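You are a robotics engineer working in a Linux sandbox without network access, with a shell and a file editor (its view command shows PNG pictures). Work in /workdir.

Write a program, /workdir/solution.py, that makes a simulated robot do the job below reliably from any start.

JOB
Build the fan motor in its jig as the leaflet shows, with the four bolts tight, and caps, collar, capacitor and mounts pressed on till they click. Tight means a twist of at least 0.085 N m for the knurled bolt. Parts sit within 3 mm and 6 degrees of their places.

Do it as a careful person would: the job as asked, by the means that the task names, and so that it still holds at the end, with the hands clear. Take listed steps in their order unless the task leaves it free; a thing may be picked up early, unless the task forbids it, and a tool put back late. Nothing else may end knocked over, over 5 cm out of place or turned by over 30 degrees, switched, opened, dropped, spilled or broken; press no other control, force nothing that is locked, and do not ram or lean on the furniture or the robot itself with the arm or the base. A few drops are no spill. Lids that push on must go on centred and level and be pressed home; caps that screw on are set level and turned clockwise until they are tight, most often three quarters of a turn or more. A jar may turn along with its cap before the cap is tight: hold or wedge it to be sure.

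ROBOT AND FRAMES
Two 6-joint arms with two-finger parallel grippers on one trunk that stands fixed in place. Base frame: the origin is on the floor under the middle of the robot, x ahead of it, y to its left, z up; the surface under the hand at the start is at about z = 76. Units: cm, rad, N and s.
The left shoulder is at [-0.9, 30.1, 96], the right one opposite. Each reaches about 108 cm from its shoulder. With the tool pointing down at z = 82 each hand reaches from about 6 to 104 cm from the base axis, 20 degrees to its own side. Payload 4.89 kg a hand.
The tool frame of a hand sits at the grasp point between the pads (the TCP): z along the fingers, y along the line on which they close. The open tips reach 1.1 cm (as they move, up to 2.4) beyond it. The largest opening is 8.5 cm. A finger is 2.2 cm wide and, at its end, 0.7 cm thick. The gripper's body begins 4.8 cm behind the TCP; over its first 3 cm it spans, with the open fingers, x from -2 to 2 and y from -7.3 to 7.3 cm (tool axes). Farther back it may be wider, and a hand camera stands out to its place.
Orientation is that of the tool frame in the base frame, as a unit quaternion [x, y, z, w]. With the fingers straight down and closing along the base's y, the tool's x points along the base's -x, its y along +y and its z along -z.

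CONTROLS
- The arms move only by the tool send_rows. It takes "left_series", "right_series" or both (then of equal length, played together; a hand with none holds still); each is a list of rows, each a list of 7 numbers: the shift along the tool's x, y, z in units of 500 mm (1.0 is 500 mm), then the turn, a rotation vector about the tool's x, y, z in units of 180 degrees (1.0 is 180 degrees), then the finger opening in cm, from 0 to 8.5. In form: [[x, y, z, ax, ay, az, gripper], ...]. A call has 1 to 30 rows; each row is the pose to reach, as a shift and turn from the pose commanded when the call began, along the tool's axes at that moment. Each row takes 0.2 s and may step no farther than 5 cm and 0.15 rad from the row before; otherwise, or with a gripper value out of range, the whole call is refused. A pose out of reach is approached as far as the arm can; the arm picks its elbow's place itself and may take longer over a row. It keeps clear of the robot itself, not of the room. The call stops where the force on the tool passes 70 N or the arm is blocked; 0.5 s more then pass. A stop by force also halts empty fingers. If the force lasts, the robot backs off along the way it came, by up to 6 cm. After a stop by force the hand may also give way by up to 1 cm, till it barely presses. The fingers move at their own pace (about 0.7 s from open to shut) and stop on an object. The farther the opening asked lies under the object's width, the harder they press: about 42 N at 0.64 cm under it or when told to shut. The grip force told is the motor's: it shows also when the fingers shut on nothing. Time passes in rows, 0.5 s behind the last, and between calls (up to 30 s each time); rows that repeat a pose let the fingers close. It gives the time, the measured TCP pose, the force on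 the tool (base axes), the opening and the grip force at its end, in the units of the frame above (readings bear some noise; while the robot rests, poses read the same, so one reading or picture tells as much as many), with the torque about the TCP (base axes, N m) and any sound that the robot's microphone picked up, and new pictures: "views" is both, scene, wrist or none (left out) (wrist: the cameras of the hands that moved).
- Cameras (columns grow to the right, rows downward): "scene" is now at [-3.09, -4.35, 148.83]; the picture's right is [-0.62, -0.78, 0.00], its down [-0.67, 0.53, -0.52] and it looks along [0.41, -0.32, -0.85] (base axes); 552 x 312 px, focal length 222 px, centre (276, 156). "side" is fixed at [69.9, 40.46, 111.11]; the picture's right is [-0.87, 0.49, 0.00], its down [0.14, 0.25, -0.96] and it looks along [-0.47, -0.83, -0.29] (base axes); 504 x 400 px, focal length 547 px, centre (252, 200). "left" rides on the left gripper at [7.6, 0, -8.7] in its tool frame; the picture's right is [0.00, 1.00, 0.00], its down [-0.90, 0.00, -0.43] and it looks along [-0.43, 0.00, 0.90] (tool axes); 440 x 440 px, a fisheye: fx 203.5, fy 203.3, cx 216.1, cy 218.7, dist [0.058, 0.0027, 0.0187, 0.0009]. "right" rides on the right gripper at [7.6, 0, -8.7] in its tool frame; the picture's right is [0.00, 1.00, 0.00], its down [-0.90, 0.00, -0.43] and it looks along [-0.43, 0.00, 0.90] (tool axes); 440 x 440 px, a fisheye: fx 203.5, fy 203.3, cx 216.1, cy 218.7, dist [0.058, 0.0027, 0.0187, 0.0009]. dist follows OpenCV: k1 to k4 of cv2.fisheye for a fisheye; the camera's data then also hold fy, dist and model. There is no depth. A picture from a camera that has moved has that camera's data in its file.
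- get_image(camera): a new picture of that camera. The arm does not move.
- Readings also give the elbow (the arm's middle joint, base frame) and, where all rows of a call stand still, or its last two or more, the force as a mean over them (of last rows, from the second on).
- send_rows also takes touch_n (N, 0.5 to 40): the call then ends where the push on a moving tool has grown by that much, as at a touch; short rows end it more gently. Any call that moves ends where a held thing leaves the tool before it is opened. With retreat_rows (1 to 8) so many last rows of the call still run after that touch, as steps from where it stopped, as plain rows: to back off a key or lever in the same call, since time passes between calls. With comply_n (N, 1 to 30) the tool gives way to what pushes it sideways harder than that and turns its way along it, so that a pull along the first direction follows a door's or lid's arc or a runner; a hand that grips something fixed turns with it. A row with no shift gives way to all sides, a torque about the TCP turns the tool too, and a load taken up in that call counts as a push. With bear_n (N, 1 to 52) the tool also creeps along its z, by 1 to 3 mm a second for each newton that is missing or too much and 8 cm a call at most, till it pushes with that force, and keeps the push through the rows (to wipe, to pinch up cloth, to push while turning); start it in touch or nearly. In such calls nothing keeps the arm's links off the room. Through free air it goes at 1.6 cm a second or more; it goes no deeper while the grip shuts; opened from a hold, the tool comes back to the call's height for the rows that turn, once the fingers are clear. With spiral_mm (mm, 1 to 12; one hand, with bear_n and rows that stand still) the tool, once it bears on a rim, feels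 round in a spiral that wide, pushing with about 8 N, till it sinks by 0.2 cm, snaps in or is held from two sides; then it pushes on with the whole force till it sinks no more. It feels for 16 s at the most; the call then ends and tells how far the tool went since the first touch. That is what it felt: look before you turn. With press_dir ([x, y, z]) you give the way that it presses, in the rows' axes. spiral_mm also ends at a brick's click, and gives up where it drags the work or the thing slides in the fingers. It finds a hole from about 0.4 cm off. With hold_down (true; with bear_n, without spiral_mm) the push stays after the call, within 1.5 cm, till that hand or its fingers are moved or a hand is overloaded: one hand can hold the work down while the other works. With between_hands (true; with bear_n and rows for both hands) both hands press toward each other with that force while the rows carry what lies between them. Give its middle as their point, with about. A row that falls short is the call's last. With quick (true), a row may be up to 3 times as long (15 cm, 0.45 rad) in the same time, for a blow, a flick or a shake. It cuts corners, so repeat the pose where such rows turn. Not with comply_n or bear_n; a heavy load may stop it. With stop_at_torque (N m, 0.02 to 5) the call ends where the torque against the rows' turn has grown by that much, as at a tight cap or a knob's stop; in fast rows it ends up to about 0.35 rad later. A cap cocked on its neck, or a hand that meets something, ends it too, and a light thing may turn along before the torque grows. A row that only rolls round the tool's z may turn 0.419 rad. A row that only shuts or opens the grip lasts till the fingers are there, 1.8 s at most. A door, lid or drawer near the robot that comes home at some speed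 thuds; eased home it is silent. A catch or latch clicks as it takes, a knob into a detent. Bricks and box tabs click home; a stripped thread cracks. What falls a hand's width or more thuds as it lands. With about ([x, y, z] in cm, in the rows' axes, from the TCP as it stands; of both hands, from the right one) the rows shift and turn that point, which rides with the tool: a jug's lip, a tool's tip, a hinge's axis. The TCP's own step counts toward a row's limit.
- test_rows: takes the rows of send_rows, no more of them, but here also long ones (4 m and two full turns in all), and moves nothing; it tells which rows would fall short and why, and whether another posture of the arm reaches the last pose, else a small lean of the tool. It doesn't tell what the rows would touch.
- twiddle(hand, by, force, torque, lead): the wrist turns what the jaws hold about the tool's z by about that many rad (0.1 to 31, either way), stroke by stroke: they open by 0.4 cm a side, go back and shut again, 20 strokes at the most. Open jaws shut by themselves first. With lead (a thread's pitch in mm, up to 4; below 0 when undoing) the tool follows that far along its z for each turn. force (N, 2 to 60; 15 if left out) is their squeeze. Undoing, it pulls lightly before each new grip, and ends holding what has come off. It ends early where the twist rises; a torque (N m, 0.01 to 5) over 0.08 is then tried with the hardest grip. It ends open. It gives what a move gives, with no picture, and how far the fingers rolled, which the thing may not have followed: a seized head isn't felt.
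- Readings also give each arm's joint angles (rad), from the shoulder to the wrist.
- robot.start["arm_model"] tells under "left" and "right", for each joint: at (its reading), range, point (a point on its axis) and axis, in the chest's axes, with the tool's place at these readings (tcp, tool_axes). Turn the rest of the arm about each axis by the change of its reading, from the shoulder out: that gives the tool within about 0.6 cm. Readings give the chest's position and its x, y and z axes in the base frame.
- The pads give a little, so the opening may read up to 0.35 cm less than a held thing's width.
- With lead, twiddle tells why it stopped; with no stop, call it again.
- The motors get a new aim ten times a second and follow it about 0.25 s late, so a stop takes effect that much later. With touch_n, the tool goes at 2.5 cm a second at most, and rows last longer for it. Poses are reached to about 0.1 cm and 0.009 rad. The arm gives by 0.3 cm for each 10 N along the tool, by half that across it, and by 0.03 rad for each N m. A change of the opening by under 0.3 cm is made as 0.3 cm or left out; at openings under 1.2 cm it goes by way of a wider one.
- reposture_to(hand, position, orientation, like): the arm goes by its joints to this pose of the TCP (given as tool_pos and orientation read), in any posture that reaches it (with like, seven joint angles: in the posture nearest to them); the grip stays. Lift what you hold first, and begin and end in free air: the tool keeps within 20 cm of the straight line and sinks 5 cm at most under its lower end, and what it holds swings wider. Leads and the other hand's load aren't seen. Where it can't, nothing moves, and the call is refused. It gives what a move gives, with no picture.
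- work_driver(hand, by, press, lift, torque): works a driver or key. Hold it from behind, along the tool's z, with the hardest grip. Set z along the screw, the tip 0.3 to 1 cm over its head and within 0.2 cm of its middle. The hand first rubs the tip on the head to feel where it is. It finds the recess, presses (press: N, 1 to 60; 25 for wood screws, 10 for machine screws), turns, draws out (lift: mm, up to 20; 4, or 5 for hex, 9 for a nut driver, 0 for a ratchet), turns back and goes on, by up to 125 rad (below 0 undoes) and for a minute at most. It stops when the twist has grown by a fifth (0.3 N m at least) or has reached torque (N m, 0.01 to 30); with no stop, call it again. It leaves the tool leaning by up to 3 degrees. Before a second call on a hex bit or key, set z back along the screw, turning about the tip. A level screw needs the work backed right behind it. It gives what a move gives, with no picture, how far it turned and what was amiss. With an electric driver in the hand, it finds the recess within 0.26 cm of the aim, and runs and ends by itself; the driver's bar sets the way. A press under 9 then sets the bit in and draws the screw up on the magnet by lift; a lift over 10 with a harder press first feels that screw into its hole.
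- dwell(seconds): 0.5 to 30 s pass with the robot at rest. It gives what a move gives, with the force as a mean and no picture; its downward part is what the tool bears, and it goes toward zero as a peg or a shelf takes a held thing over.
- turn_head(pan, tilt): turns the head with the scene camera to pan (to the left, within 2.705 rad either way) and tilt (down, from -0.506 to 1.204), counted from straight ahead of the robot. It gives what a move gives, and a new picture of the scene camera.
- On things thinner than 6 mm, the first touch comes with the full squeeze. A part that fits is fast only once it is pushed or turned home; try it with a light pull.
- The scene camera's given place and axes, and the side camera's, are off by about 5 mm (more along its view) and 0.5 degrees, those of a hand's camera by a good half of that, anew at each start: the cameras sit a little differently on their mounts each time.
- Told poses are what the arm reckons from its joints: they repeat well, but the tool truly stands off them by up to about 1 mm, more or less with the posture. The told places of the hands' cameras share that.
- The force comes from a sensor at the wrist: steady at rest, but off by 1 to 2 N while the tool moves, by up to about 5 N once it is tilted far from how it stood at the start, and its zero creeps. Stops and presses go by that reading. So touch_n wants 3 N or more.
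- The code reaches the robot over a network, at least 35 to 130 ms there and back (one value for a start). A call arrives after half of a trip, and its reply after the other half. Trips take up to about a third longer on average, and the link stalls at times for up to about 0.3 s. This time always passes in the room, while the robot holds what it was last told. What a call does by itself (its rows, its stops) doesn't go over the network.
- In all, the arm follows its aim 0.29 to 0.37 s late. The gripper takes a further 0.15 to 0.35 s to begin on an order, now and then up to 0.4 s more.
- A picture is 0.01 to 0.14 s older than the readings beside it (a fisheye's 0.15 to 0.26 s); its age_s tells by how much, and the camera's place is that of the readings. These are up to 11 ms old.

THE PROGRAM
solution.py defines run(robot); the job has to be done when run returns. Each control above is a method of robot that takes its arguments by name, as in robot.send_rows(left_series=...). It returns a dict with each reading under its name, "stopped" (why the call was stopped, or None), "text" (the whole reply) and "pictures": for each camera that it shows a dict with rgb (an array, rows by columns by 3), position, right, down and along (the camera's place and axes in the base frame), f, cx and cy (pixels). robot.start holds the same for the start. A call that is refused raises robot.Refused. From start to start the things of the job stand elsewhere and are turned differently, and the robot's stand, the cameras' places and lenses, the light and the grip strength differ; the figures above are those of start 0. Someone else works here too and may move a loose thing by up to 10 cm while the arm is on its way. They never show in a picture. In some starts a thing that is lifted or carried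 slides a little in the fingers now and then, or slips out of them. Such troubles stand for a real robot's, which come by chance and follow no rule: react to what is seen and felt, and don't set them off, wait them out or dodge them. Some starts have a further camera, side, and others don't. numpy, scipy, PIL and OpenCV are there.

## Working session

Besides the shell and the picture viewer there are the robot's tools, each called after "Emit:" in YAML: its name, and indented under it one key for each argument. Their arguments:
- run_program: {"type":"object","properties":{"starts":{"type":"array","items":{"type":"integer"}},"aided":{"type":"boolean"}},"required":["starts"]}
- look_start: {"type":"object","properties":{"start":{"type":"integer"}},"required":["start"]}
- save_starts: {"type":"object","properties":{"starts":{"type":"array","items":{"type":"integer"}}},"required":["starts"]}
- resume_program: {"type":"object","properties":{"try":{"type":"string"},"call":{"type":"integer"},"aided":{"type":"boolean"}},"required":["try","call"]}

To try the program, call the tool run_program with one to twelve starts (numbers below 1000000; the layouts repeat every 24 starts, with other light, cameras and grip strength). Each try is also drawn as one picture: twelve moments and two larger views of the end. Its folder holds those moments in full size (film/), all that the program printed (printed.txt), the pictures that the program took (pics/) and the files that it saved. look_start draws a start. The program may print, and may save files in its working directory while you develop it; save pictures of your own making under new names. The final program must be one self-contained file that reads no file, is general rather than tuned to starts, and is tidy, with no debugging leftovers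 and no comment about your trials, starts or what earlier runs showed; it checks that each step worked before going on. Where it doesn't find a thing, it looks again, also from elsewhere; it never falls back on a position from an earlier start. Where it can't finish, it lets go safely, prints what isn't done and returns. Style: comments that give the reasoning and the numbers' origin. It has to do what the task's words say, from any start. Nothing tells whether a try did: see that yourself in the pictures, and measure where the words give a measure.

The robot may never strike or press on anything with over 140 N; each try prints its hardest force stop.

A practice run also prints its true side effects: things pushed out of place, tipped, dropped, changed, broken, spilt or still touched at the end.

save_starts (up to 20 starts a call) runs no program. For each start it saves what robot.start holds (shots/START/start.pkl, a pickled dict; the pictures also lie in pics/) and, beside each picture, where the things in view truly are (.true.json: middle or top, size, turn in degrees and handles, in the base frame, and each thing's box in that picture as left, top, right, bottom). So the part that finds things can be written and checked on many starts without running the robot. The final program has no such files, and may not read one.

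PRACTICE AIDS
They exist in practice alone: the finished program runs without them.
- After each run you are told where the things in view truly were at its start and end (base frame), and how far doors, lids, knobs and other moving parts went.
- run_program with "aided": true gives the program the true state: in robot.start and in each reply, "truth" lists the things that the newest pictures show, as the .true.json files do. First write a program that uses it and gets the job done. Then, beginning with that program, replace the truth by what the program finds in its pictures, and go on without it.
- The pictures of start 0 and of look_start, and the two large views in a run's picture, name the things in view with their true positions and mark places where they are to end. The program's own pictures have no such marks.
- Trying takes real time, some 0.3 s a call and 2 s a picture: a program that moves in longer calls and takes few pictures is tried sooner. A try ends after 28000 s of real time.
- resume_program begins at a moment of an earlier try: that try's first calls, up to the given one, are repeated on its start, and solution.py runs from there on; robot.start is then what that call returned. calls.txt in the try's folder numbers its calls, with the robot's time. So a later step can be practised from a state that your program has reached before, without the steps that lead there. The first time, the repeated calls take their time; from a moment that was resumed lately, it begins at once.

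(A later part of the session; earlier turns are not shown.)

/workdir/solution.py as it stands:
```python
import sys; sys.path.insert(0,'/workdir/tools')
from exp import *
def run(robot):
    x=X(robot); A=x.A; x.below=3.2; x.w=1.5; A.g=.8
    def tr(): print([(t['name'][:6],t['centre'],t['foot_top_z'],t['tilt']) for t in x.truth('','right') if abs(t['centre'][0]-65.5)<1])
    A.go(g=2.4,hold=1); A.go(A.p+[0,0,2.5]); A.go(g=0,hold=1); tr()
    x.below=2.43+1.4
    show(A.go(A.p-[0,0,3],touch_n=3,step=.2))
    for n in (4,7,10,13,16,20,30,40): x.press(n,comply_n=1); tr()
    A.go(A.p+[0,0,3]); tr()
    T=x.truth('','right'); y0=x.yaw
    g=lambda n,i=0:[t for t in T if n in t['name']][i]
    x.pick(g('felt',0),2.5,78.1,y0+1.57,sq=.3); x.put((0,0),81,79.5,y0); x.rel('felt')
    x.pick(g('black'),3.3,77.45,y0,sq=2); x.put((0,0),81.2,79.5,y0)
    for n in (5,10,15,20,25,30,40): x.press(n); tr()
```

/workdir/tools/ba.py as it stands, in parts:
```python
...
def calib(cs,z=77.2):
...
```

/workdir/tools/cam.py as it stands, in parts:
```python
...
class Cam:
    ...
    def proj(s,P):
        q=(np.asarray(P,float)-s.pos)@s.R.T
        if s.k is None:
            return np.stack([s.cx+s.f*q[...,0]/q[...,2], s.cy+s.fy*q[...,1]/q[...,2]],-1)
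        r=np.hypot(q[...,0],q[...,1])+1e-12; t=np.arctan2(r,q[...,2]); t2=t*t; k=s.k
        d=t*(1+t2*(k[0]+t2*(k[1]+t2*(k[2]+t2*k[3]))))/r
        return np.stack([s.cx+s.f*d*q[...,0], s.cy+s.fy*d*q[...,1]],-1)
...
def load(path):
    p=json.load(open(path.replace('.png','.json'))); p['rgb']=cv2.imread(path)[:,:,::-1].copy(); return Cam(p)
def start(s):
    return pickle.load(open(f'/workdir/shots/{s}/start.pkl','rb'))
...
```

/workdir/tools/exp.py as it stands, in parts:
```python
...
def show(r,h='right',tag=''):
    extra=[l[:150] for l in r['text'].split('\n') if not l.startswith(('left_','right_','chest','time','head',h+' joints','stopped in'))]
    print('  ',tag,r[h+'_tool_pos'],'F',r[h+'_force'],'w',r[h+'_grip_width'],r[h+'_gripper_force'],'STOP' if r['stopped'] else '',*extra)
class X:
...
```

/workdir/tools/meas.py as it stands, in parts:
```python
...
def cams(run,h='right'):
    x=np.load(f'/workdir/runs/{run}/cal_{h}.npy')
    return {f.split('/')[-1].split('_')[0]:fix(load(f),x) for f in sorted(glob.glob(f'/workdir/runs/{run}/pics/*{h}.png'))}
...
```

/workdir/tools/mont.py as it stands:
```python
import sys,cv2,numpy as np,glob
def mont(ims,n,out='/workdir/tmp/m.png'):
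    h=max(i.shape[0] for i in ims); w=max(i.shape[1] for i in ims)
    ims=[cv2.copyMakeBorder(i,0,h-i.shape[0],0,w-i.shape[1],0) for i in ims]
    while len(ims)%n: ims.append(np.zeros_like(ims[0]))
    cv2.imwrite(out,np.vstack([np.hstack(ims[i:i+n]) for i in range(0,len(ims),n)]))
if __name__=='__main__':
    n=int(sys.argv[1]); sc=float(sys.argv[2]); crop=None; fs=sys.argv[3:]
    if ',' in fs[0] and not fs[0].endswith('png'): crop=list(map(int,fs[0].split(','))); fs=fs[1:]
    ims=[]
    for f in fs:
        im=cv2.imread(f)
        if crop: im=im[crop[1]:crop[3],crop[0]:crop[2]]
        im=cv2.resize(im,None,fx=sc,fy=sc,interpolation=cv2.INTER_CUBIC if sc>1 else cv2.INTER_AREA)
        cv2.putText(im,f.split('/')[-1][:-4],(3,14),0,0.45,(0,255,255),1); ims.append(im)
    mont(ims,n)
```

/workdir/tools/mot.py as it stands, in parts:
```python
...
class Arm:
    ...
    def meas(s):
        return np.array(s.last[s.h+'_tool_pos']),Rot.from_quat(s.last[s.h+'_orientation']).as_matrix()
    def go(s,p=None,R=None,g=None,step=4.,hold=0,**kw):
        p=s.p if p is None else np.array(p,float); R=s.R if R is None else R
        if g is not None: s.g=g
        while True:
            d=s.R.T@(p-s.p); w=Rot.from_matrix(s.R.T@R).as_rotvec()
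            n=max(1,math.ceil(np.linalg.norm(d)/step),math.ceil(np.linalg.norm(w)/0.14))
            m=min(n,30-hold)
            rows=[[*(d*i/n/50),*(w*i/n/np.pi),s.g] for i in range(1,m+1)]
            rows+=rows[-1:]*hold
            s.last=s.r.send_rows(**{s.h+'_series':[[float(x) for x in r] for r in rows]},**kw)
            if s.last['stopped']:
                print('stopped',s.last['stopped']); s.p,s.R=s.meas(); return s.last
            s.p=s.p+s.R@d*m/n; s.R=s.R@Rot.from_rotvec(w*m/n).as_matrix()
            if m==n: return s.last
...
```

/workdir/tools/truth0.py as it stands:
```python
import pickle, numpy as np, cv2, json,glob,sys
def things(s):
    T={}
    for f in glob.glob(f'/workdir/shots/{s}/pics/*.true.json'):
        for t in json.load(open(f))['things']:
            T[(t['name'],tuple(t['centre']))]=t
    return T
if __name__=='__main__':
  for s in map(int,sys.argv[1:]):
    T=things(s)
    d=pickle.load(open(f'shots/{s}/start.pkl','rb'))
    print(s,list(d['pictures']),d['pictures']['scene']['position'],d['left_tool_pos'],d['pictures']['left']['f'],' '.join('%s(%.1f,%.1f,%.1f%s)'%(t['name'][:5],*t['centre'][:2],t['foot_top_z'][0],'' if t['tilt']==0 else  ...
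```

Emit:
resume_program:
  try: "009_start19"
  call: 14
  aided: true

```text
start 19: the program ran to its end; ended at 106 s after 67 calls; force stops 0; side effects: om rear is still touched; om retainer is still touched; picture: runs/012_start19/film.png
truly, at the start (base frame, cm): sleeve bearing middle [59.0, -10.3, 77.9], turned 103.0 degrees; felt ring middle [50.6, 7.4, 78.3], turned -45.0 degrees; stator middle [59.8, 23.5, 78.9], turned -61.0 degrees; rotor middle [51.6, 30.7, 83.5], turned -104.0 degrees; nylon spacer middle [44.0, 7.4, 77.7], turned -44.0 degrees; fibre washer middle [53.0, 0.0, 78.1], turned -45.0 degrees; front bracket middle [76.2, -0.4, 78.7], turned -42.0 degrees; sleeve bearing middle [54.8, 4.2, 77.9], turned 20.0 degrees; felt ring middle [46.3, 11.7, 78.3], turned -45.0 degrees; black bearing cap middle [53.5, 14.9, 77.7], turned -169.0 degrees; knurled bolt middle [77.6, -19.2, 80.3], turned -45.0 degrees; knurled bolt middle [80.8, -16.1, 80.3], turned -45.0 degrees; knurled bolt middle [84.0, -12.9, 80.3], turned -45.0 degrees; knurled bolt middle [87.2, -9.7, 80.3], turned -45.0 degrees; brass bearing cap middle [68.7, -8.1, 77.7], turned -9.0 degrees; shaft collar middle [60.2, -1.1, 77.6], turned -59.0 degrees
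truly, at the end (base frame, cm): sleeve bearing middle [65.4, 4.6, 79.9], turned 14.0 degrees; felt ring middle [65.4, 4.6, 80.1], turned -139.0 degrees; stator middle [59.8, 23.5, 78.9], turned -61.0 degrees; rotor middle [51.6, 30.7, 83.5], turned -104.0 degrees; nylon spacer middle [44.0, 7.4, 77.7], turned -44.0 degrees; fibre washer middle [53.0, 0.0, 78.1], turned -45.0 degrees; front bracket middle [76.2, -0.4, 78.7], turned -42.0 degrees; sleeve bearing middle [54.8, 4.2, 77.9], turned 20.0 degrees; felt ring middle [46.3, 11.6, 78.3], turned -45.0 degrees; black bearing cap middle [65.4, 4.6, 80.3], turned -169.0 degrees; knurled bolt middle [77.6, -19.2, 80.3], turned -45.0 degrees; knurled bolt middle [80.8, -16.1, 80.3], turned -45.0 degrees; knurled bolt middle [84.0, -12.9, 80.3], turned -45.0 degrees; knurled bolt middle [87.2, -9.7, 80.3], turned -45.0 degrees; brass bearing cap middle [68.7, -8.1, 77.7], turned -9.0 degrees; shaft collar middle [60.2, -1.1, 77.6], turned -59.0 degrees
0)]
[('sleeve', [65.4, 4.6, 79.9], [79.2, 80.6], 0)]
pick felt ring [50.6, 7.4, 78.3]
   grip [50.46, 7.39, 79.96] F [3.3, 3.1, 0.1] w 2.35 4.5 
   lift [50.68, 7.48, 97.41] F [0.2, 0.4, -0.2] w 2.32 3.0 
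stopped stopped in row 5 (right hand): the force on the tool changed by as much as was asked; the commanded pose now lies on the row's line, as far along as the tool got
   put foot 79.72 [65.23, 4.42, 82.23] F [0.4, 0.4, 1.6] w 2.32 3.2 STOP
   TRUE felt ring [-0.3   0.17 80.6 ] [79.6, 81.5] 24 -138.0 [2.5, 2.5, 0.6]
pick black bearing cap [53.5, 14.9, 77.7]
   grip [53.47, 14.97, 79.74] F [-0.1, 0.6, 0.4] w 3.25 35.1 
   lift [53.43, 14.97, 97.98] F [-0.7, 0.0, -1.3] w 3.25 34.8 
stopped stopped in row 7 (right hand): the force on the tool changed by as much as was asked; the commanded pose now lies on the row's line, as far along as the tool got
   put foot 79.91 [65.4, 4.64, 82.5] F [-0.2, 0.2, 1.5] w 3.25 34.8 STOP
   press 5 foot 79.91 [65.4, 4.65, 82.5] F [-0.8, -0.3, 4.6] w 3.25 34.4 
[('sleeve', [65.4, 4.6, 79.9], [79.2, 80.6], 0), ('felt r', [65.4, 4.6, 80.1], [79.8, 80.4], 0), ('black ', [65.4, 4.6, 80.4], [79.9, 81.0], 0)]
   press 10 foot 79.90 [65.41, 4.66, 82.49] F [-2.0, -1.1, 8.8] w 3.25 34.8 
[('sleeve', [65.4, 4.6, 79.9], [79.2, 80.6], 0), ('felt r', [65.4, 4.6, 80.1], [79.8, 80.4], 0), ('black ', [65.4, 4.6, 80.4], [79.9, 81.0], 0)]
   press 15 foot 79.89 [65.42, 4.67, 82.48] F [-3.4, -2.1, 14.7] w 3.25 34.7 
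[('sleeve', [65.4, 4.6, 79.9], [79.2, 80.6], 0), ('felt r', [65.4, 4.6, 80.1], [79.8, 80.4], 0), ('black ', [65.4, 4.6, 80.4], [79.9, 81.0], 0)]
   press 20 foot 79.68 [65.39, 4.67, 82.27] F [-4.6, -2.4, 19.4] w 3.25 34.6  heard: snap
[('sleeve', [65.4, 4.6, 79.9], [79.2, 80.6], 0), ('felt r', [65.4, 4.6, 80.1], [79.8, 80.4], 0), ('black ', [65.4, 4.6, 80.3], [79.8, 80.9], 0)]
   press 25 foot 79.47 [65.44, 4.7, 82.06] F [-5.1, -1.9, 25.7] w 3.25 35.3 
[('sleeve', [65.4, 4.6, 79.9], [79.2, 80.6], 0), ('felt r', [65.4, 4.6, 80.1], [79.8, 80.4], 0), ('black ', [65.4, 4.6, 80.3], [79.8, 80.9], 0)]
   press 30 foot 79.46 [65.45, 4.7, 82.05] F [-6.0, -2.4, 29.6] w 3.25 35.5 
[('sleeve', [65.4, 4.6, 79.9], [79.2, 80.6], 0), ('felt r', [65.4, 4.6, 80.1], [79.8, 80.4], 0), ('black ', [65.4, 4.6, 80.3], [79.8, 80.9], 0)]
   press 40 foot 79.41 [65.44, 4.71, 82.0] F [-5.6, -4.0, 39.3] w 3.25 34.7 
[('sleeve', [65.4, 4.6, 79.9], [79.2, 80.6], 0), ('felt r', [65.4, 4.6, 80.1], [79.8, 80.4], 0), ('black ', [65.4, 4.6, 80.3], [79.8, 80.9], 0)]
```

```bash
cd /workdir; head -14 runs/012_start19/printed.txt | cut -c1-160
```

```text
[('sleeve', [65.5, 4.6, 80.4], [79.6, 81.1], 0)]
stopped stopped in row 12 (right hand): the force on the tool changed by as much as was asked; the commanded pose now lies on the row's line, as far along as th
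    [65.48, 4.6, 83.44] F [-0.5, 0.2, 0.6] w 0.0 27.3 STOP
   press 4 foot 79.61 [65.48, 4.6, 83.44] F [-1.2, -0.7, 4.1] w 0.0 24.7 
[('sleeve', [65.5, 4.6, 80.4], [79.6, 81.1], 0)]
   press 7 foot 79.60 [65.46, 4.6, 83.43] F [0.2, -0.9, 7.2] w 0.0 25.0 
[('sleeve', [65.5, 4.6, 80.3], [79.6, 81.1], 1)]
   press 10 foot 79.60 [65.46, 4.59, 83.43] F [-1.5, 1.0, 9.5] w 0.0 25.0 
[('sleeve', [65.5, 4.6, 80.3], [79.6, 81.1], 1)]
   press 13 foot 79.57 [65.43, 4.6, 83.4] F [-0.8, 0.7, 12.9] w 0.0 25.0 
[('sleeve', [65.5, 4.6, 80.3], [79.6, 81.1], 2)]
   press 16 foot 79.53 [65.4, 4.61, 83.36] F [-1.1, 0.5, 14.7] w 0.0 24.9 
[('sleeve', [65.4, 4.6, 80.3], [79.5, 81.0], 2)]
   press 20 foot 79.18 [65.4, 4.57, 83.01] F [-0.7, 0.9, 19.2] w 0.0 25.4 
```

```bash
cd /workdir; python3 - <<'E'
import sys; sys.path.insert(0,'tools')
from meas import *
import truth0
print([t for k,t in truth0.things(21).items() if 'capac' in k[0]])
fs=sorted(glob.glob('runs/009_start19/pics/*right.png'))
cs=[load(f) for f in fs if f.split('/')[-1][:3] in '007 015 022 029 044 050 073 080 098 105 115 125 132 146'.split()]
np.save('runs/009_start19/cal_right.npy',calib(cs))
C=cams('007_start0')
def ortho(c,z,res=0.06):
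    Y,X=np.meshgrid(np.arange(45,-35,-res),np.arange(28,-25,-res)); uv=c.proj(np.stack([X+44.5,Y-38,0*X+z],-1)).astype(np.float32)
    im=cv2.remap(c.rgb,uv[...,0],uv[...,1],cv2.INTER_CUBIC)[:,:,::-1].copy(); im=(255*(im/255.)**.7).astype(np.uint8)
    for x in range(-25,28,5):
        for y in range(-30,45,5):
            p=(int((45-y)/res),int((28-x)/res)); cv2.circle(im,p,2,(0,0,255),-1)
            if x%10==0 and y%10==0: cv2.putText(im,f'{x},{y}',p,0,.45,(255,0,0),1)
    return im
cv2.imwrite('tmp/m.png',ortho(C['003'],77.2))
E
```

```text
[{'name': 'round capacitor', 'centre': [63.8, 5.5, 78.4], 'size': [2.4, 2.4, 4.4], 'yaw': 69.0, 'tilt': 90, 'foot_top_z': [77.1, 79.7], 'box': [119, 220, 132, 238]}]
1625 [ 0.141 -0.665  0.896  0.011 -0.008  0.004  0.002 -0.045  1.379 -0.003] med 0.458 0.145 z 77.21428601106783
1625 [ 0.14  -0.713  0.918  0.006 -0.008  0.004] med 0.458 0.145 z 77.17999497942004
```

View /workdir/tmp/m.png

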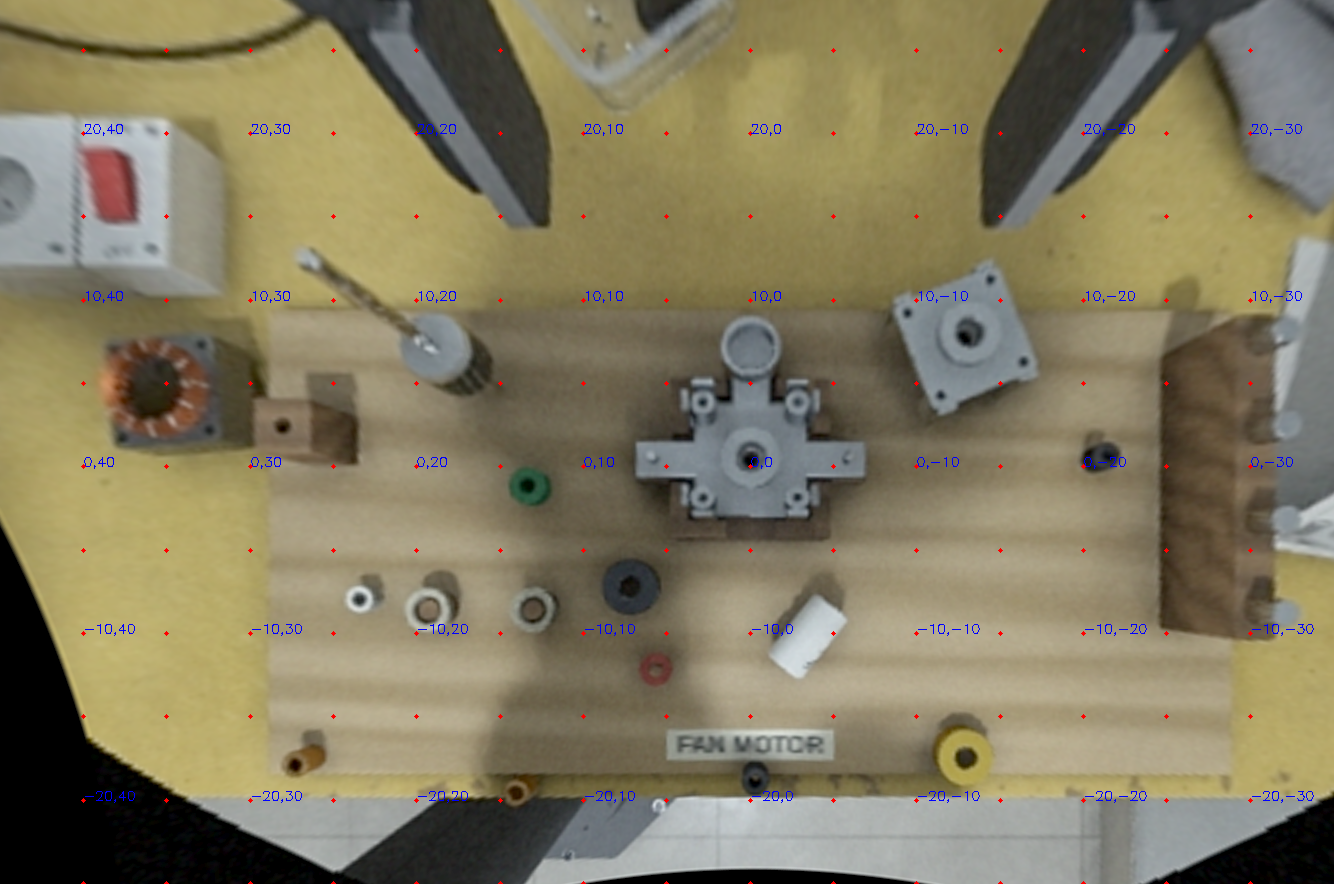

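```bash
cd /workdir; python3 - <<'E'
import sys; sys.path.insert(0,'tools')
from meas import *
import truth0
def frame(s):
    T=truth0.things(s); f=sorted([t for t in T.values() if t['name']=='felt ring'],key=lambda t:t['centre'][1])
    yaw=np.radians(f[0]['yaw']+90); R=Rot.from_euler('z',yaw).as_matrix()
    return np.mean([t['centre'] for t in f],0)-R@[-8.5,15.5,1.1],R
def bc(s,c='scene'):
    k=Cam(start(s)['pictures'][c]); o,R=frame(s); k.pos=R.T@(k.pos-o); k.R=k.R@R; return k
ims=[]
for s in (2,10,12,19,23,8,9,15,13,21,11,25):
    c=bc(s); res=.3
    Y,X=np.meshgrid(np.arange(75,-65,-res),np.arange(65,-30,-res)); uv=c.proj(np.stack([X,Y,0*X-1.2],-1)).astype(np.float32)
    im=cv2.remap(c.rgb,uv[...,0],uv[...,1],cv2.INTER_CUBIC)[:,:,::-1].copy()
    for x in range(-20,61,20):
        for y in range(-60,61,20): cv2.circle(im,(int((75-y)/res),int((65-x)/res)),2,(0,0,255),-1)
    ims.append(im)
mont(ims,4)
T=lambda *a: tri([(bc(s).pos,bc(s).ray(u)) for s,u in a]).round(1)
print('buttons',T((12,(255,78)),(9,(105,1078-936)),(2,(1377-1104,33))))
print('head',T((12,(351,97)),(9,(163,1000-936)),(2,(1456-1104,62))))
print('switch',T((2,(1293-1104,66)),(8,(1196-1104,853-624)),(15,(105,531-312))))
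print('tray',T((12,(265,114)),(9,(155,1078-936)),(2,(1376-1104,74))))
E
```

```text
buttons [43.8 19.8  6.6]
head [ 48.2 -15.8   8.3]
switch [15.1 35.2  3.4]
tray [32.1  9.3  0.5]
```

View /workdir/tmp/m.png

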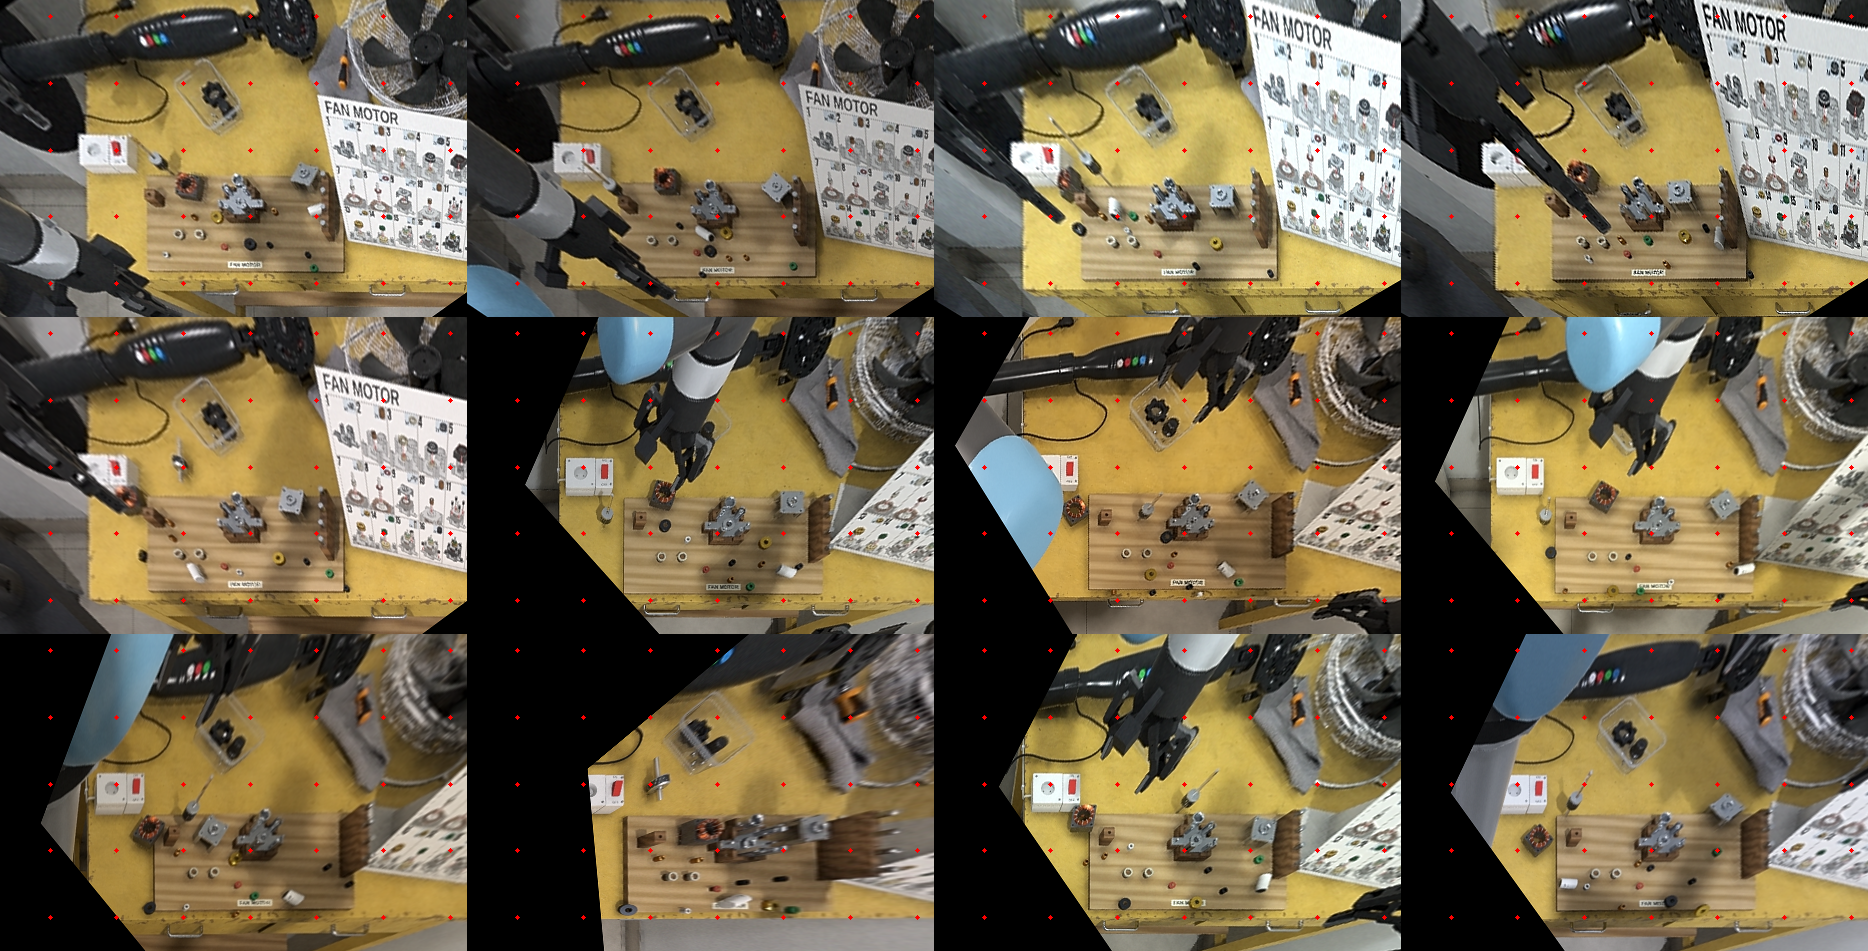

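```bash
cd /workdir; mkdir -p src; cat > src/10_base.py <<'E'
"""Builds the fan motor in its jig, in the order of the leaflet.

Lengths are in cm, angles in rad, forces in N. Unless said otherwise, places are in the bench
frame: the origin is on the board's top under the motor's axis, x points to the back of the bench
(towards the capacitor's cup), y to the left along the board, z up. The sizes of the parts and of
the bench's fixtures were measured in hand-camera pictures and by touch. Where the bench stands and
where the parts lie is found anew in the pictures of each run.
"""
import itertools
from dataclasses import dataclass

import cv2
import numpy as np
from scipy.optimize import least_squares
from scipy.spatial.transform import Rotation

X, Y, UP = np.eye(3)
DOWNWARD = np.diag([-1.0, 1.0, -1.0])  # tool axes with the fingers straight down


class Trouble(Exception):
    """A step did not go as planned; looking again and repeating it may help."""


# --------------------------------------------------------------------------------------------------
# Geometry
# --------------------------------------------------------------------------------------------------

def length(v):
    return np.sqrt(np.sum(np.square(v), axis=-1))


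def unit(v):
    return v / (length(v)[..., None] + 1e-12)


def turn(axis, angle=1.0):
    """Rotation matrices about the axes by the angles (both may be arrays)."""
    vector = np.asarray(axis, float) * np.asarray(angle, float)[..., None]
    return Rotation.from_rotvec(vector.reshape(-1, 3)).as_matrix().reshape(vector.shape + (3,))


def rotation_vector(matrix):
    return Rotation.from_matrix(matrix).as_rotvec()


def tilt_to(axis):
    """The shortest rotations that bring UP onto the unit axes."""
    hinge = unit(np.cross(UP, axis) + 1e-7 * X)
    return turn(hinge, np.arccos(np.clip(axis[..., 2], -1, 1)))


def heading(angle):
    angle = np.asarray(angle, float)
    return np.stack([np.cos(angle), np.sin(angle), 0 * angle], -1)


def grid(*values):
    """All combinations of the values, one in each row."""
    return np.stack(np.meshgrid(*values, indexing='ij'), -1).reshape(-1, len(values)).astype(float)


class Solid:
    """A box, or a cylinder along its own z, that the hands keep clear of."""

    def __init__(self, centre, half, axes=np.eye(3), is_round=False):
        self.centre, self.half = np.array(centre, float), np.array(half, float)
        self.axes, self.is_round = axes, is_round

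    def placed(self, centre, axes):
        return Solid(centre + axes @ self.centre, self.half, axes @ self.axes, self.is_round)

    def distance(self, points):
        """Signed distance from the surface, below zero inside."""
        local = np.abs((points - self.centre) @ self.axes)
        if self.is_round:
            over = [np.hypot(local[..., 0], local[..., 1]) - self.half[0],
                    local[..., 2] - self.half[2]]
        else:
            over = [local[..., i] - self.half[i] for i in range(3)]
        outside = np.sqrt(sum(np.maximum(o, 0) ** 2 for o in over))
        return outside + np.minimum(np.maximum.reduce(over), 0)

    def corners(self):
        if self.is_round:
            rim = heading(np.arange(12) * np.pi / 6)
            local = np.vstack([rim - UP, rim + UP])
        else:
            local = grid((-1, 0, 1), (-1, 0, 1), (-1, 1))
        return self.centre + (local * self.half) @ self.axes.T


def box(xs, ys, zs):
    limits = np.array([xs, ys, zs], float)
    return Solid(limits.mean(1), np.ptp(limits, axis=1) / 2)


def post(x, y, radius, z0, z1):
    return Solid((x, y, (z0 + z1) / 2), (radius, radius, (z1 - z0) / 2), is_round=True)


def gaps(points, radii, solids, enough=3.0):
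    """For each row of balls, the least gap to any of the solids, capped at enough."""
    least = np.full(len(points), enough)
    middle = points.mean(1)
    spread = (length(points - middle[:, None]) + radii).max(1)
    for solid in solids:
        near = solid.distance(middle) - spread < least
        if near.any():
            least[near] = np.minimum(least[near], (solid.distance(points[near]) - radii).min(1))
    return least


# --------------------------------------------------------------------------------------------------
# The bench
# --------------------------------------------------------------------------------------------------

TABLE_Z = -1.2                 # the board is 1.2 thick
ROUGH_BOARD_Z = 76 - TABLE_Z   # base frame, from the stated height of the bench; then felt
BOARD = box((-18.5, 9.5), (-29, 29), (-9, 0))
TABLE = box((-20.5, 65), (-85, 48), (-30, TABLE_Z))
LABEL = box((-17.6, -15.8), (-5, 5), (-1, 0))
RACK = box((-9.7, 6.7), (-26.5, -24.5), (-1, 4.6))
STAND = box((0.3, 3.7), (23.3, 26.7), (-1, 3.2))     # the block with a hole for the rotor
SOCKET = box((10.5, 19.5), (32.8, 50), (-2, 3.6))
JIG = [box((-4.4, 4.4), (-4.4, 4.4), (-1, 2.5)), box((-1.2, 1.2), (-6.6, 6.6), (-1, 2.0)),
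       box((4, 7.4), (-1.3, 1.3), (-1, 2.0))]

BOLT_HOLES = grid((-2.45, 2.45), (-2.45, 2.45))
STUDS = grid((0,), (-5.35, 5.35))
CUP = (5.8, 0)
BOSS_TOP, POST_TOP, CUP_TOP, EAR_TOP, STUD_TOP = 2.6, 4.2, 3.2, 2.0, 2.9
REAR_BRACKET = ([post(0, 0, 1.65, 1, BOSS_TOP), post(*CUP, 1.55, 1, CUP_TOP)]
                + [post(x, y, 0.3, 1, STUD_TOP) for x, y in STUDS]
                + [post(x, y, 0.6, 1, POST_TOP) for x, y in BOLT_HOLES]
                # Two guide tabs at each corner centre the stator.
                + [box((3.15, 3.45), (side * 1.9, side * 3.0), (1, 4.8)).placed(0, turn(UP, angle))
                   for side in (-1, 1) for angle in np.arange(4) * np.pi / 2])

RACK_HOLES = grid((-8.25, -3.75, 0.75, 5.25), (-25.5,))
FELT_PEGS = grid((-8.5,), (12.5, 18.5))
WASHER_PEGS = grid((-12,), (5.5,))
PEG_SHOULDER = 0.8
PEGS = ([post(x, y, 1.0, -1, 1.2) for x, y in FELT_PEGS]
        + [post(x, y, 0.7, -1, 1.2) for x, y in WASHER_PEGS])

# The leaflet leans back by 30 degrees; its easel fills the space behind it.
LEAFLET = Solid((-0.3, -53.5, 10.0), (5.2, 21.8, 16.3), turn(UP, -0.26) @ turn(Y, 0.524))
CLUTTER = [LEAFLET, SOCKET,
           box((22, 42), (1, 20), (-2, 3)),       # tray of knobs
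           box((16, 60), (-80, -25), (-2, 10)),   # rag and fan guard
           box((34, 60), (-25, 50), (-2, 19)),    # fan column
           box((16, 60), (50, 75), (-20, 32))]    # fan foot
FIXTURES = [BOARD, TABLE, RACK, STAND] + JIG + REAR_BRACKET + PEGS + CLUTTER


def ground(points):
    """Height of the board or the bench top under the points."""
    on_board = np.all(np.abs(points[..., :2] - BOARD.centre[:2]) < BOARD.half[:2], axis=-1)
    return np.where(on_board, 0.0, TABLE_Z)
E
cat > src/20_arm.py <<'E'
# --------------------------------------------------------------------------------------------------
# The arms and grippers
# --------------------------------------------------------------------------------------------------

# Link lengths as robot.start["arm_model"] gives them; the left arm mirrors the right one.
SHOULDER = np.array([6.0, -42.0, 96.0])
SIDE_OFFSET, WRIST_LINK, TOOL_LENGTH = 13.4, 10.0, 24.2
STRETCH_MAX = 81.62   # shoulder to wrist: 42.5 + 39.2, less a little so that the elbow stays bent
STRETCH_MIN = 17.5    # at 15.6 the forearm meets the upper arm
ROLL_MAX = 2.95       # the last joint ends at 3.05
TRUNK = [box((-6, 18), (-57, 57), (70, 81)),   # base frame: the beam and the arms' feet
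         post(6, -42, 8.5, 78, 104), post(6, 42, 8.5, 78, 104)]
GIVE = 0.032          # cm for each N along the tool

CAMERA_PLACE = np.array([7.6, 0.0, -8.7])   # tool frame
WIDE_OPEN = 8.5
PAD_HALF_WIDTH, PAD_LENGTH = 1.1, 3.75


def tip_depth(opening):
    """How far the fingertips reach beyond the TCP: they swing on links 5.75 long."""
    return np.sqrt(5.75 ** 2 - (opening / 2 - 0.55) ** 2) - 3.3


def gripper_pieces(opening):
    """The gripper as convex pieces, each a cloud of ball centres (tool frame) with one radius."""
    inner, tip = opening / 2, tip_depth(opening)

    def slab(half_width, start, end, spacing):
        across = np.linspace(-half_width, half_width, int(2 * half_width / spacing) + 2)
        along = np.linspace(start, end, int(length(np.subtract(end, start)) / spacing) + 2)
        return np.array([(x, y, z) for x in across for y, z in along])

    finger = [(np.vstack([slab(1.0, (inner + 0.1, tip - 0.1), (inner + 0.1, tip - 3.6), 0.7),
                          slab(1.0, (inner + 0.63, tip - 0.1), (inner + 0.63, tip - 3.6), 0.55)]),
               0.1),
              (slab(0.3, (inner + 0.4, tip - 1.5), (inner + 1.0, tip - 3.3), 0.6), 0.4),
              (slab(0.8, (inner + 0.8, tip - 4.3), (inner + 2.55, tip - 5.1), 0.8), 0.65),
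              (slab(1.4, (inner + 0.75, tip - 4.45), (1.35, -7.7), 1.0), 0.6),
              (slab(0.7, (inner + 2.45, tip - 5.4), (5.6 + 0.15 * inner, -6.2 - 0.5 * inner), 1.0),
               0.85)]
    pieces = [(points * [1, side, 1], radius) for points, radius in finger for side in (-1, 1)]
    return pieces + [(grid((-2.2, 0, 2.2), (-2.8, 0, 2.8), (-8.1, -11)), 1.7)]


def gripper_balls(opening):
    """Centres and radii of balls that cover the gripper, its mount and its camera."""
    pieces = gripper_pieces(opening) + [
        (grid((0,), (0,), (-14, -18)), 5.2), (grid((0,), (0,), (-TOOL_LENGTH,)), 7.0),
        (np.array([CAMERA_PLACE + (0.5, 0, -1.0), (6, 0, -12)]), 2.6)]
    return (np.vstack([points for points, _ in pieces]),
            np.concatenate([np.full(len(points), radius) for points, radius in pieces]))


class Hand:
    """One arm with its gripper and camera. A pose is a TCP position and a matrix of tool axes."""

    def __init__(self, robot, name):
        self.robot, self.name = robot, name
        self.mirror = np.array([1.0, 1.0 if name == 'right' else -1.0, 1.0])
        self.reply = robot.start
        self.sounds = []
        # Each arm is off by its own millimetre, so each keeps its own idea of the bench frame.
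        self.origin, self.axes = np.zeros(3), np.eye(3)
        self.camera_error = np.zeros(6)   # shift and turn of the camera on its mount
        self.aim = self.base_pose()       # the commanded pose, from which rows are counted
        self.asked_opening = WIDE_OPEN

    # Readings

    def reading(self, key):
        return np.array(self.reply[f'{self.name}_{key}'], float)

    def base_pose(self):
        return self.reading('tool_pos'), Rotation.from_quat(self.reading('orientation')).as_matrix()

    def to_base(self, position, axes):
        return position @ self.axes.T + self.origin, self.axes @ axes

    def to_bench(self, position, axes):
        return (position - self.origin) @ self.axes, self.axes.T @ axes

    def pose(self):
        return self.to_bench(*self.base_pose())

    def aimed_pose(self):
        return self.to_bench(*self.aim)

    def opening(self):
        return float(np.clip(self.reading('grip_width'), 0, WIDE_OPEN))

    def force(self):
        mean = self.reply.get(f'{self.name}_mean force')
        return (self.reading('force') if mean is None else np.array(mean)) @ self.axes

    # Kinematics

    def outward(self, position):
        """The level direction from this arm's shoulder to the position."""
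        shoulder = (SHOULDER * self.mirror - self.origin) @ self.axes
        return unit((position - shoulder) * [1, 1, 0])

    def posture(self, position, axes):
        """Shoulder pan, the wrist's distance and height in the arm's plane, pitch, swing, roll."""
        position, axes = self.to_base(position, axes)
        axes = axes * np.outer(self.mirror, self.mirror)
        wrist = position * self.mirror - TOOL_LENGTH * axes[..., 2] - SHOULDER
        radius = np.maximum(length(wrist[..., :2]), SIDE_OFFSET)
        pan = np.arctan2(wrist[..., 1], wrist[..., 0]) - np.arcsin(SIDE_OFFSET / radius)
        rest = turn(UP, -pan) @ axes @ DOWNWARD
        pitch = np.arctan2(rest[..., 0, 2], rest[..., 2, 2])
        return np.stack([pan, np.sqrt(radius ** 2 - SIDE_OFFSET ** 2) - WRIST_LINK * np.cos(pitch),
                         wrist[..., 2] + WRIST_LINK * np.sin(pitch), pitch,
                         -np.arcsin(np.clip(rest[..., 1, 2], -1, 1)),
                         np.arctan2(rest[..., 1, 0], rest[..., 1, 1])], -1)

    def pose_of(self, posture):
        pan, out, up, pitch, swing, roll = np.moveaxis(posture, -1, 0)
        axes = turn(UP, pan) @ turn(Y, pitch) @ turn(X, swing) @ turn(UP, roll) @ DOWNWARD
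        wrist = (heading(pan) * (out + WRIST_LINK * np.cos(pitch))[..., None]
                 + heading(pan + np.pi / 2) * SIDE_OFFSET
                 + UP * (up - WRIST_LINK * np.sin(pitch))[..., None])
        position = (SHOULDER + wrist + TOOL_LENGTH * axes[..., 2]) * self.mirror
        return self.to_bench(position, axes * np.outer(self.mirror, self.mirror))

    def reaches(self, position, axes, spare=0.0):
        _, out, up, pitch, swing, roll = np.moveaxis(self.posture(position, axes), -1, 0)
        stretch = np.hypot(out, up)
        # The limits on pitch and swing keep the wrist well away from its singular posture.
        return ((stretch < STRETCH_MAX - spare) & (stretch > STRETCH_MIN + spare) & (out > 11)
                & (np.abs(roll) < ROLL_MAX) & (np.abs(swing) < 1.1) & (np.abs(pitch) < 1.4))

    def clearance(self, positions, axes, opening, solids, load=(), enough=3.0):
        """For each pose, the least gap between the solids and the hand, its wrist and its load."""
        solids = solids + [s.placed(-self.origin @ self.axes, self.axes.T) for s in TRUNK]
        axes = np.broadcast_to(axes, (len(positions), 3, 3))
        centres, radii = gripper_balls(opening)
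        pads = radii < 0.5
        groups = [(centres[pads], radii[pads]), (centres[~pads], radii[~pads])]
        groups += [(solid.corners(), 0.0) for solid in load]
        found = [gaps(positions[:, None] + points @ axes.transpose(0, 2, 1), sizes, solids, enough)
                 for points, sizes in groups]
        # The wrist's two housings (radius 6) stand beside the tool, at the forearm's end.
        pan, out, up = self.posture(positions, axes)[:, :3].T
        joint = SHOULDER + heading(pan) * out[:, None] + UP * up[:, None]
        housings = np.stack([joint, joint + SIDE_OFFSET * heading(pan + np.pi / 2)], 1)
        found.append(gaps((housings * self.mirror - self.origin) @ self.axes, 8.0, solids, enough))
        return np.min(found, axis=0)

    # Motion

    def call(self, control, **arguments):
        """Uses a control. Returns why it stopped, or an empty text."""
        try:
            self.reply = getattr(self.robot, control)(**arguments)
        except self.robot.Refused as refusal:
            raise Trouble(f'{control} was refused: {refusal}') from refusal
        if 'heard' in self.reply:
            self.sounds.append(str(self.reply['heard']))
        return self.reply['stopped'] or ('out of reach' * ('out of reach' in self.reply['text']))

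    def send(self, positions, axes, rest=0, **options):
        """Goes through the poses, a row each, and rests. Returns whether a touch ended the move."""
        axes = np.broadcast_to(axes, (len(positions), 3, 3))
        poses = [self.to_base(p, a) for p, a in zip(positions, axes)]
        poses += poses[-1:] * rest
        for first in range(0, len(poses), 30):
            chunk, (start, start_axes) = poses[first:first + 30], self.aim
            rows = [np.r_[(p - start) @ start_axes / 50, rotation_vector(start_axes.T @ a) / np.pi,
                          self.asked_opening].tolist() for p, a in chunk]
            stop = self.call('send_rows', **{f'{self.name}_series': rows}, **options)
            position, measured_axes = self.base_pose()
            if stop:
                self.aim = position, measured_axes
                if 'as was asked' in stop:
                    return True
                raise Trouble(stop)
            self.aim = chunk[-1]
            if length(self.force()) < 2.5:
                # In free air the readings scatter round the commanded pose; leaning on them a
                # little keeps the reckoning from drifting.
                error = rotation_vector(measured_axes @ self.aim[1].T)
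                self.aim = (self.aim[0] + 0.4 * (position - self.aim[0]),
                            turn(error, 0.4) @ self.aim[1])
        return False

    def line(self, position, axes=None, step=3.0, rest=0, touch=None):
        """A straight move. With touch it ends at that force and returns whether it did."""
        start, start_axes = self.aimed_pose()
        twist = rotation_vector((start_axes if axes is None else axes) @ start_axes.T)
        count = int(max(length(position - start) / step, length(twist) / 0.13)) + 1
        shares = np.arange(1, count + 1) / count
        return self.send(start + np.outer(shares, position - start),
                         turn(twist, shares) @ start_axes, rest,
                         **({'touch_n': touch} if touch else {}))

    def shift(self, by, **options):
        return self.line(self.aimed_pose()[0] + by, **options)

    def grip(self, opening):
        """Sets the fingers and returns the opening that they reach."""
        self.asked_opening = float(np.clip(opening, 0, WIDE_OPEN))
        self.shift(0.0, rest=1)
        return self.opening()

    def route(self, position, axes, height):
        """Poses that rise to the height, cross over and come down, all of them within reach."""
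        start, start_axes = self.aimed_pose()
        shares = np.linspace(0, 1, 60)
        # Blending the postures keeps each joint within its range.
        postures = np.linspace(self.posture(start, start_axes), self.posture(position, axes), 60)
        way, way_axes = self.pose_of(postures)
        way[:, 2] = np.maximum(start[2] + shares * (position[2] - start[2]), height)
        way = np.vstack([np.linspace(start, way[0], 30), way, np.linspace(way[-1], position, 30)])
        way_axes = np.concatenate([[start_axes] * 30, way_axes, [axes] * 30])
        postures = self.posture(way, way_axes)
        limits = [np.sqrt(np.maximum(stretch ** 2 - postures[:, 2] ** 2, 0))
                  for stretch in (STRETCH_MIN, STRETCH_MAX)]
        postures[:, 1] = np.clip(postures[:, 1], *limits)
        way, way_axes = self.pose_of(postures)
        # Resample evenly, in thirds of a row of at most 4 cm and 0.13 rad.
        twists = length(rotation_vector(way_axes[1:] @ way_axes[:-1].transpose(0, 2, 1)))
        rows = np.r_[0, np.cumsum(np.maximum(length(np.diff(way, axis=0)) / 4, twists / 0.13))]
        marks = np.linspace(0, rows[-1], 3 * (int(rows[-1]) + 1) + 1)
        return self.pose_of(np.stack([np.interp(marks, rows, c) for c in postures.T], -1))

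    def travel(self, position, axes, solids, load=()):
        """Goes to a pose by the lowest route that keeps well clear of the solids."""
        lowest = min(position[2], self.aimed_pose()[0][2])
        for wanted in (2.0, 0.7):
            for height in lowest + np.r_[0:12:2, 12:45:4]:
                way, way_axes = self.route(position, axes, height)
                gap = self.clearance(way, way_axes, self.opening(), solids, load, wanted)
                # Near its ends a route cannot be freer than the ends themselves.
                needed = np.minimum(gap[0] + 0.3 * np.maximum(length(way - way[0]) - 5, 0),
                                    gap[-1] + 0.3 * np.maximum(length(way - way[-1]) - 5, 0))
                if np.all(gap > np.minimum(needed, wanted) - 0.25):
                    self.send(way[3::3], way_axes[3::3], rest=2)
                    return
        raise Trouble('no free route')

    def park(self, solids):
        """Folds the arm up high in front of its own shoulder, out of the other arm's way."""
        self.travel(*self.to_bench(np.array([33.0, -54, 120]) * self.mirror, DOWNWARD), solids)

    def picture(self):
        data = self.robot.get_image(camera=self.name)['pictures'][self.name]
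        return View(data, self, self.opening())
E
cat > src/30_view.py <<'E'
# --------------------------------------------------------------------------------------------------
# Pictures
# --------------------------------------------------------------------------------------------------

CAMERA_AXES = np.array([[0, 1, 0], [-0.9026, 0, -0.4305], [-0.4305, 0, 0.9026]])   # tool frame


def sample(image, pixels):
    """The image's values at the (column, row) pixels; zero outside it."""
    flat = np.ascontiguousarray(pixels, np.float32).reshape(-1, pixels.shape[-2], 2)
    values = cv2.remap(image, flat, None, cv2.INTER_LINEAR)
    return values.reshape(pixels.shape[:-1] + image.shape[2:])


class View:
    """A picture with its camera. Given a hand, it works in that hand's bench frame."""

    def __init__(self, data, hand=None, opening=WIDE_OPEN):
        self.data, self.opening = data, opening
        # In logarithms, light and colour cast become offsets; the 12 tames the grain of dark parts.
        self.colour = np.log(np.asarray(data['rgb'], np.float32) + 12)
        if hand is None:
            self.mount(np.zeros(6), np.zeros(3), np.eye(3))
        else:
            self.mount(hand.camera_error, hand.origin, hand.axes)

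    def mount(self, error, origin, axes):
        """Places the camera, given its error on the mount and the bench frame."""
        told = np.array([self.data[key] for key in ('right', 'down', 'along')], float) @ axes
        told_position = (np.array(self.data['position'], float) - origin) @ axes
        self.position = told_position + error[:3] @ told
        self.axes = turn(error[3:]) @ told
        self.tool_axes = told.T @ CAMERA_AXES
        self.tool_position = told_position - self.tool_axes @ CAMERA_PLACE
        self.maps = {}

    def project(self, points):
        local = (points - self.position).astype(np.float32) @ self.axes.T.astype(np.float32)
        x, y, z = local[..., 0], local[..., 1], local[..., 2]
        if self.data.get('model') == 'fisheye':
            radius = np.sqrt(x * x + y * y) + 1e-9
            angle = np.arctan2(radius, z)
            k1, k2, k3, k4 = map(float, self.data['dist'])
            square = angle * angle
            scale = angle * (1 + square * (k1 + square * (k2 + square * (k3 + square * k4)))) / radius
        else:
            scale = 1 / np.maximum(z, 1e-3)
        fx, fy = float(self.data['f']), float(self.data.get('fy', self.data['f']))
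        return np.stack([float(self.data['cx']) + fx * scale * x,
                         float(self.data['cy']) + fy * scale * y], -1)

    def free(self):
        """1 where the picture shows the room, 0 on the hand's own gripper and outside the lens."""
        if 'free' not in self.maps:
            free = np.ones(self.colour.shape[:2], np.uint8)
            if self.data.get('model') == 'fisheye':
                rows, columns = np.indices(free.shape)
                free[np.hypot(columns - self.data['cx'], rows - self.data['cy']) > 240] = 0
                bulge = unit(grid((-1, 0, 1), (-1, 0, 1), (-1, 0, 1)))
                for points, radius in gripper_pieces(self.opening):
                    skin = (points[:, None] + radius * bulge).reshape(-1, 3)
                    pixels = self.project(self.tool_position + skin @ self.tool_axes.T)
                    hull = cv2.convexHull(np.round(np.clip(pixels, -999, 999)).astype(np.int32))
                    cv2.fillConvexPoly(free, hull, 0)
            self.maps['free'] = free.astype(np.float32)
        return self.maps['free']
E
cat > tools/build.py <<'E'
import glob,sys
src='\n\n'.join(open(f).read() for f in sorted(glob.glob('/workdir/src/[0-9]*.py')))
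open('/workdir/tools/sol.py','w').write(src)
if len(sys.argv)>1:
    open('/workdir/solution.py','w').write(src+('' if sys.argv[1]=='final' else '\n\n'+open(sys.argv[1]).read()))
E
python3 tools/build.py; python3 - <<'E'
import sys; sys.path.insert(0,'tools')
import sol,json,cv2,numpy as np
from mont import mont
ims=[]
for f,w in (('007_start0/pics/008_right',8.5),('008_start0/pics/035_right',6.2),('008_start0/pics/044_right',3.3),('008_start0/pics/051_right',1.5)):
    import glob
    if '008_start' in f: f=sorted(glob.glob('runs/008_start0/pics/*right.png'))[{6.2:2,3.3:3,1.5:4}[w]][5:-4]
    d=json.load(open(f'runs/{f}.json')); d['rgb']=cv2.imread(f'runs/{f}.png')[:,:,::-1]
    v=sol.View(d,None,w); v.mount(np.load('runs/007_start0/cal_right.npy'),np.zeros(3),np.eye(3))
    im=cv2.resize((255*(d['rgb'][:,:,::-1]/255.)**.6).astype(np.uint8),None,fx=2,fy=2,interpolation=cv2.INTER_CUBIC)
    m=cv2.resize(v.free().astype(np.uint8),None,fx=2,fy=2,interpolation=cv2.INTER_NEAREST)
    cv2.drawContours(im,cv2.findContours(m,cv2.RETR_LIST,cv2.CHAIN_APPROX_NONE)[0],-1,(0,0,255),1); ims.append(im[440:])
mont(ims,2)
E
```

```text
(no output)
```

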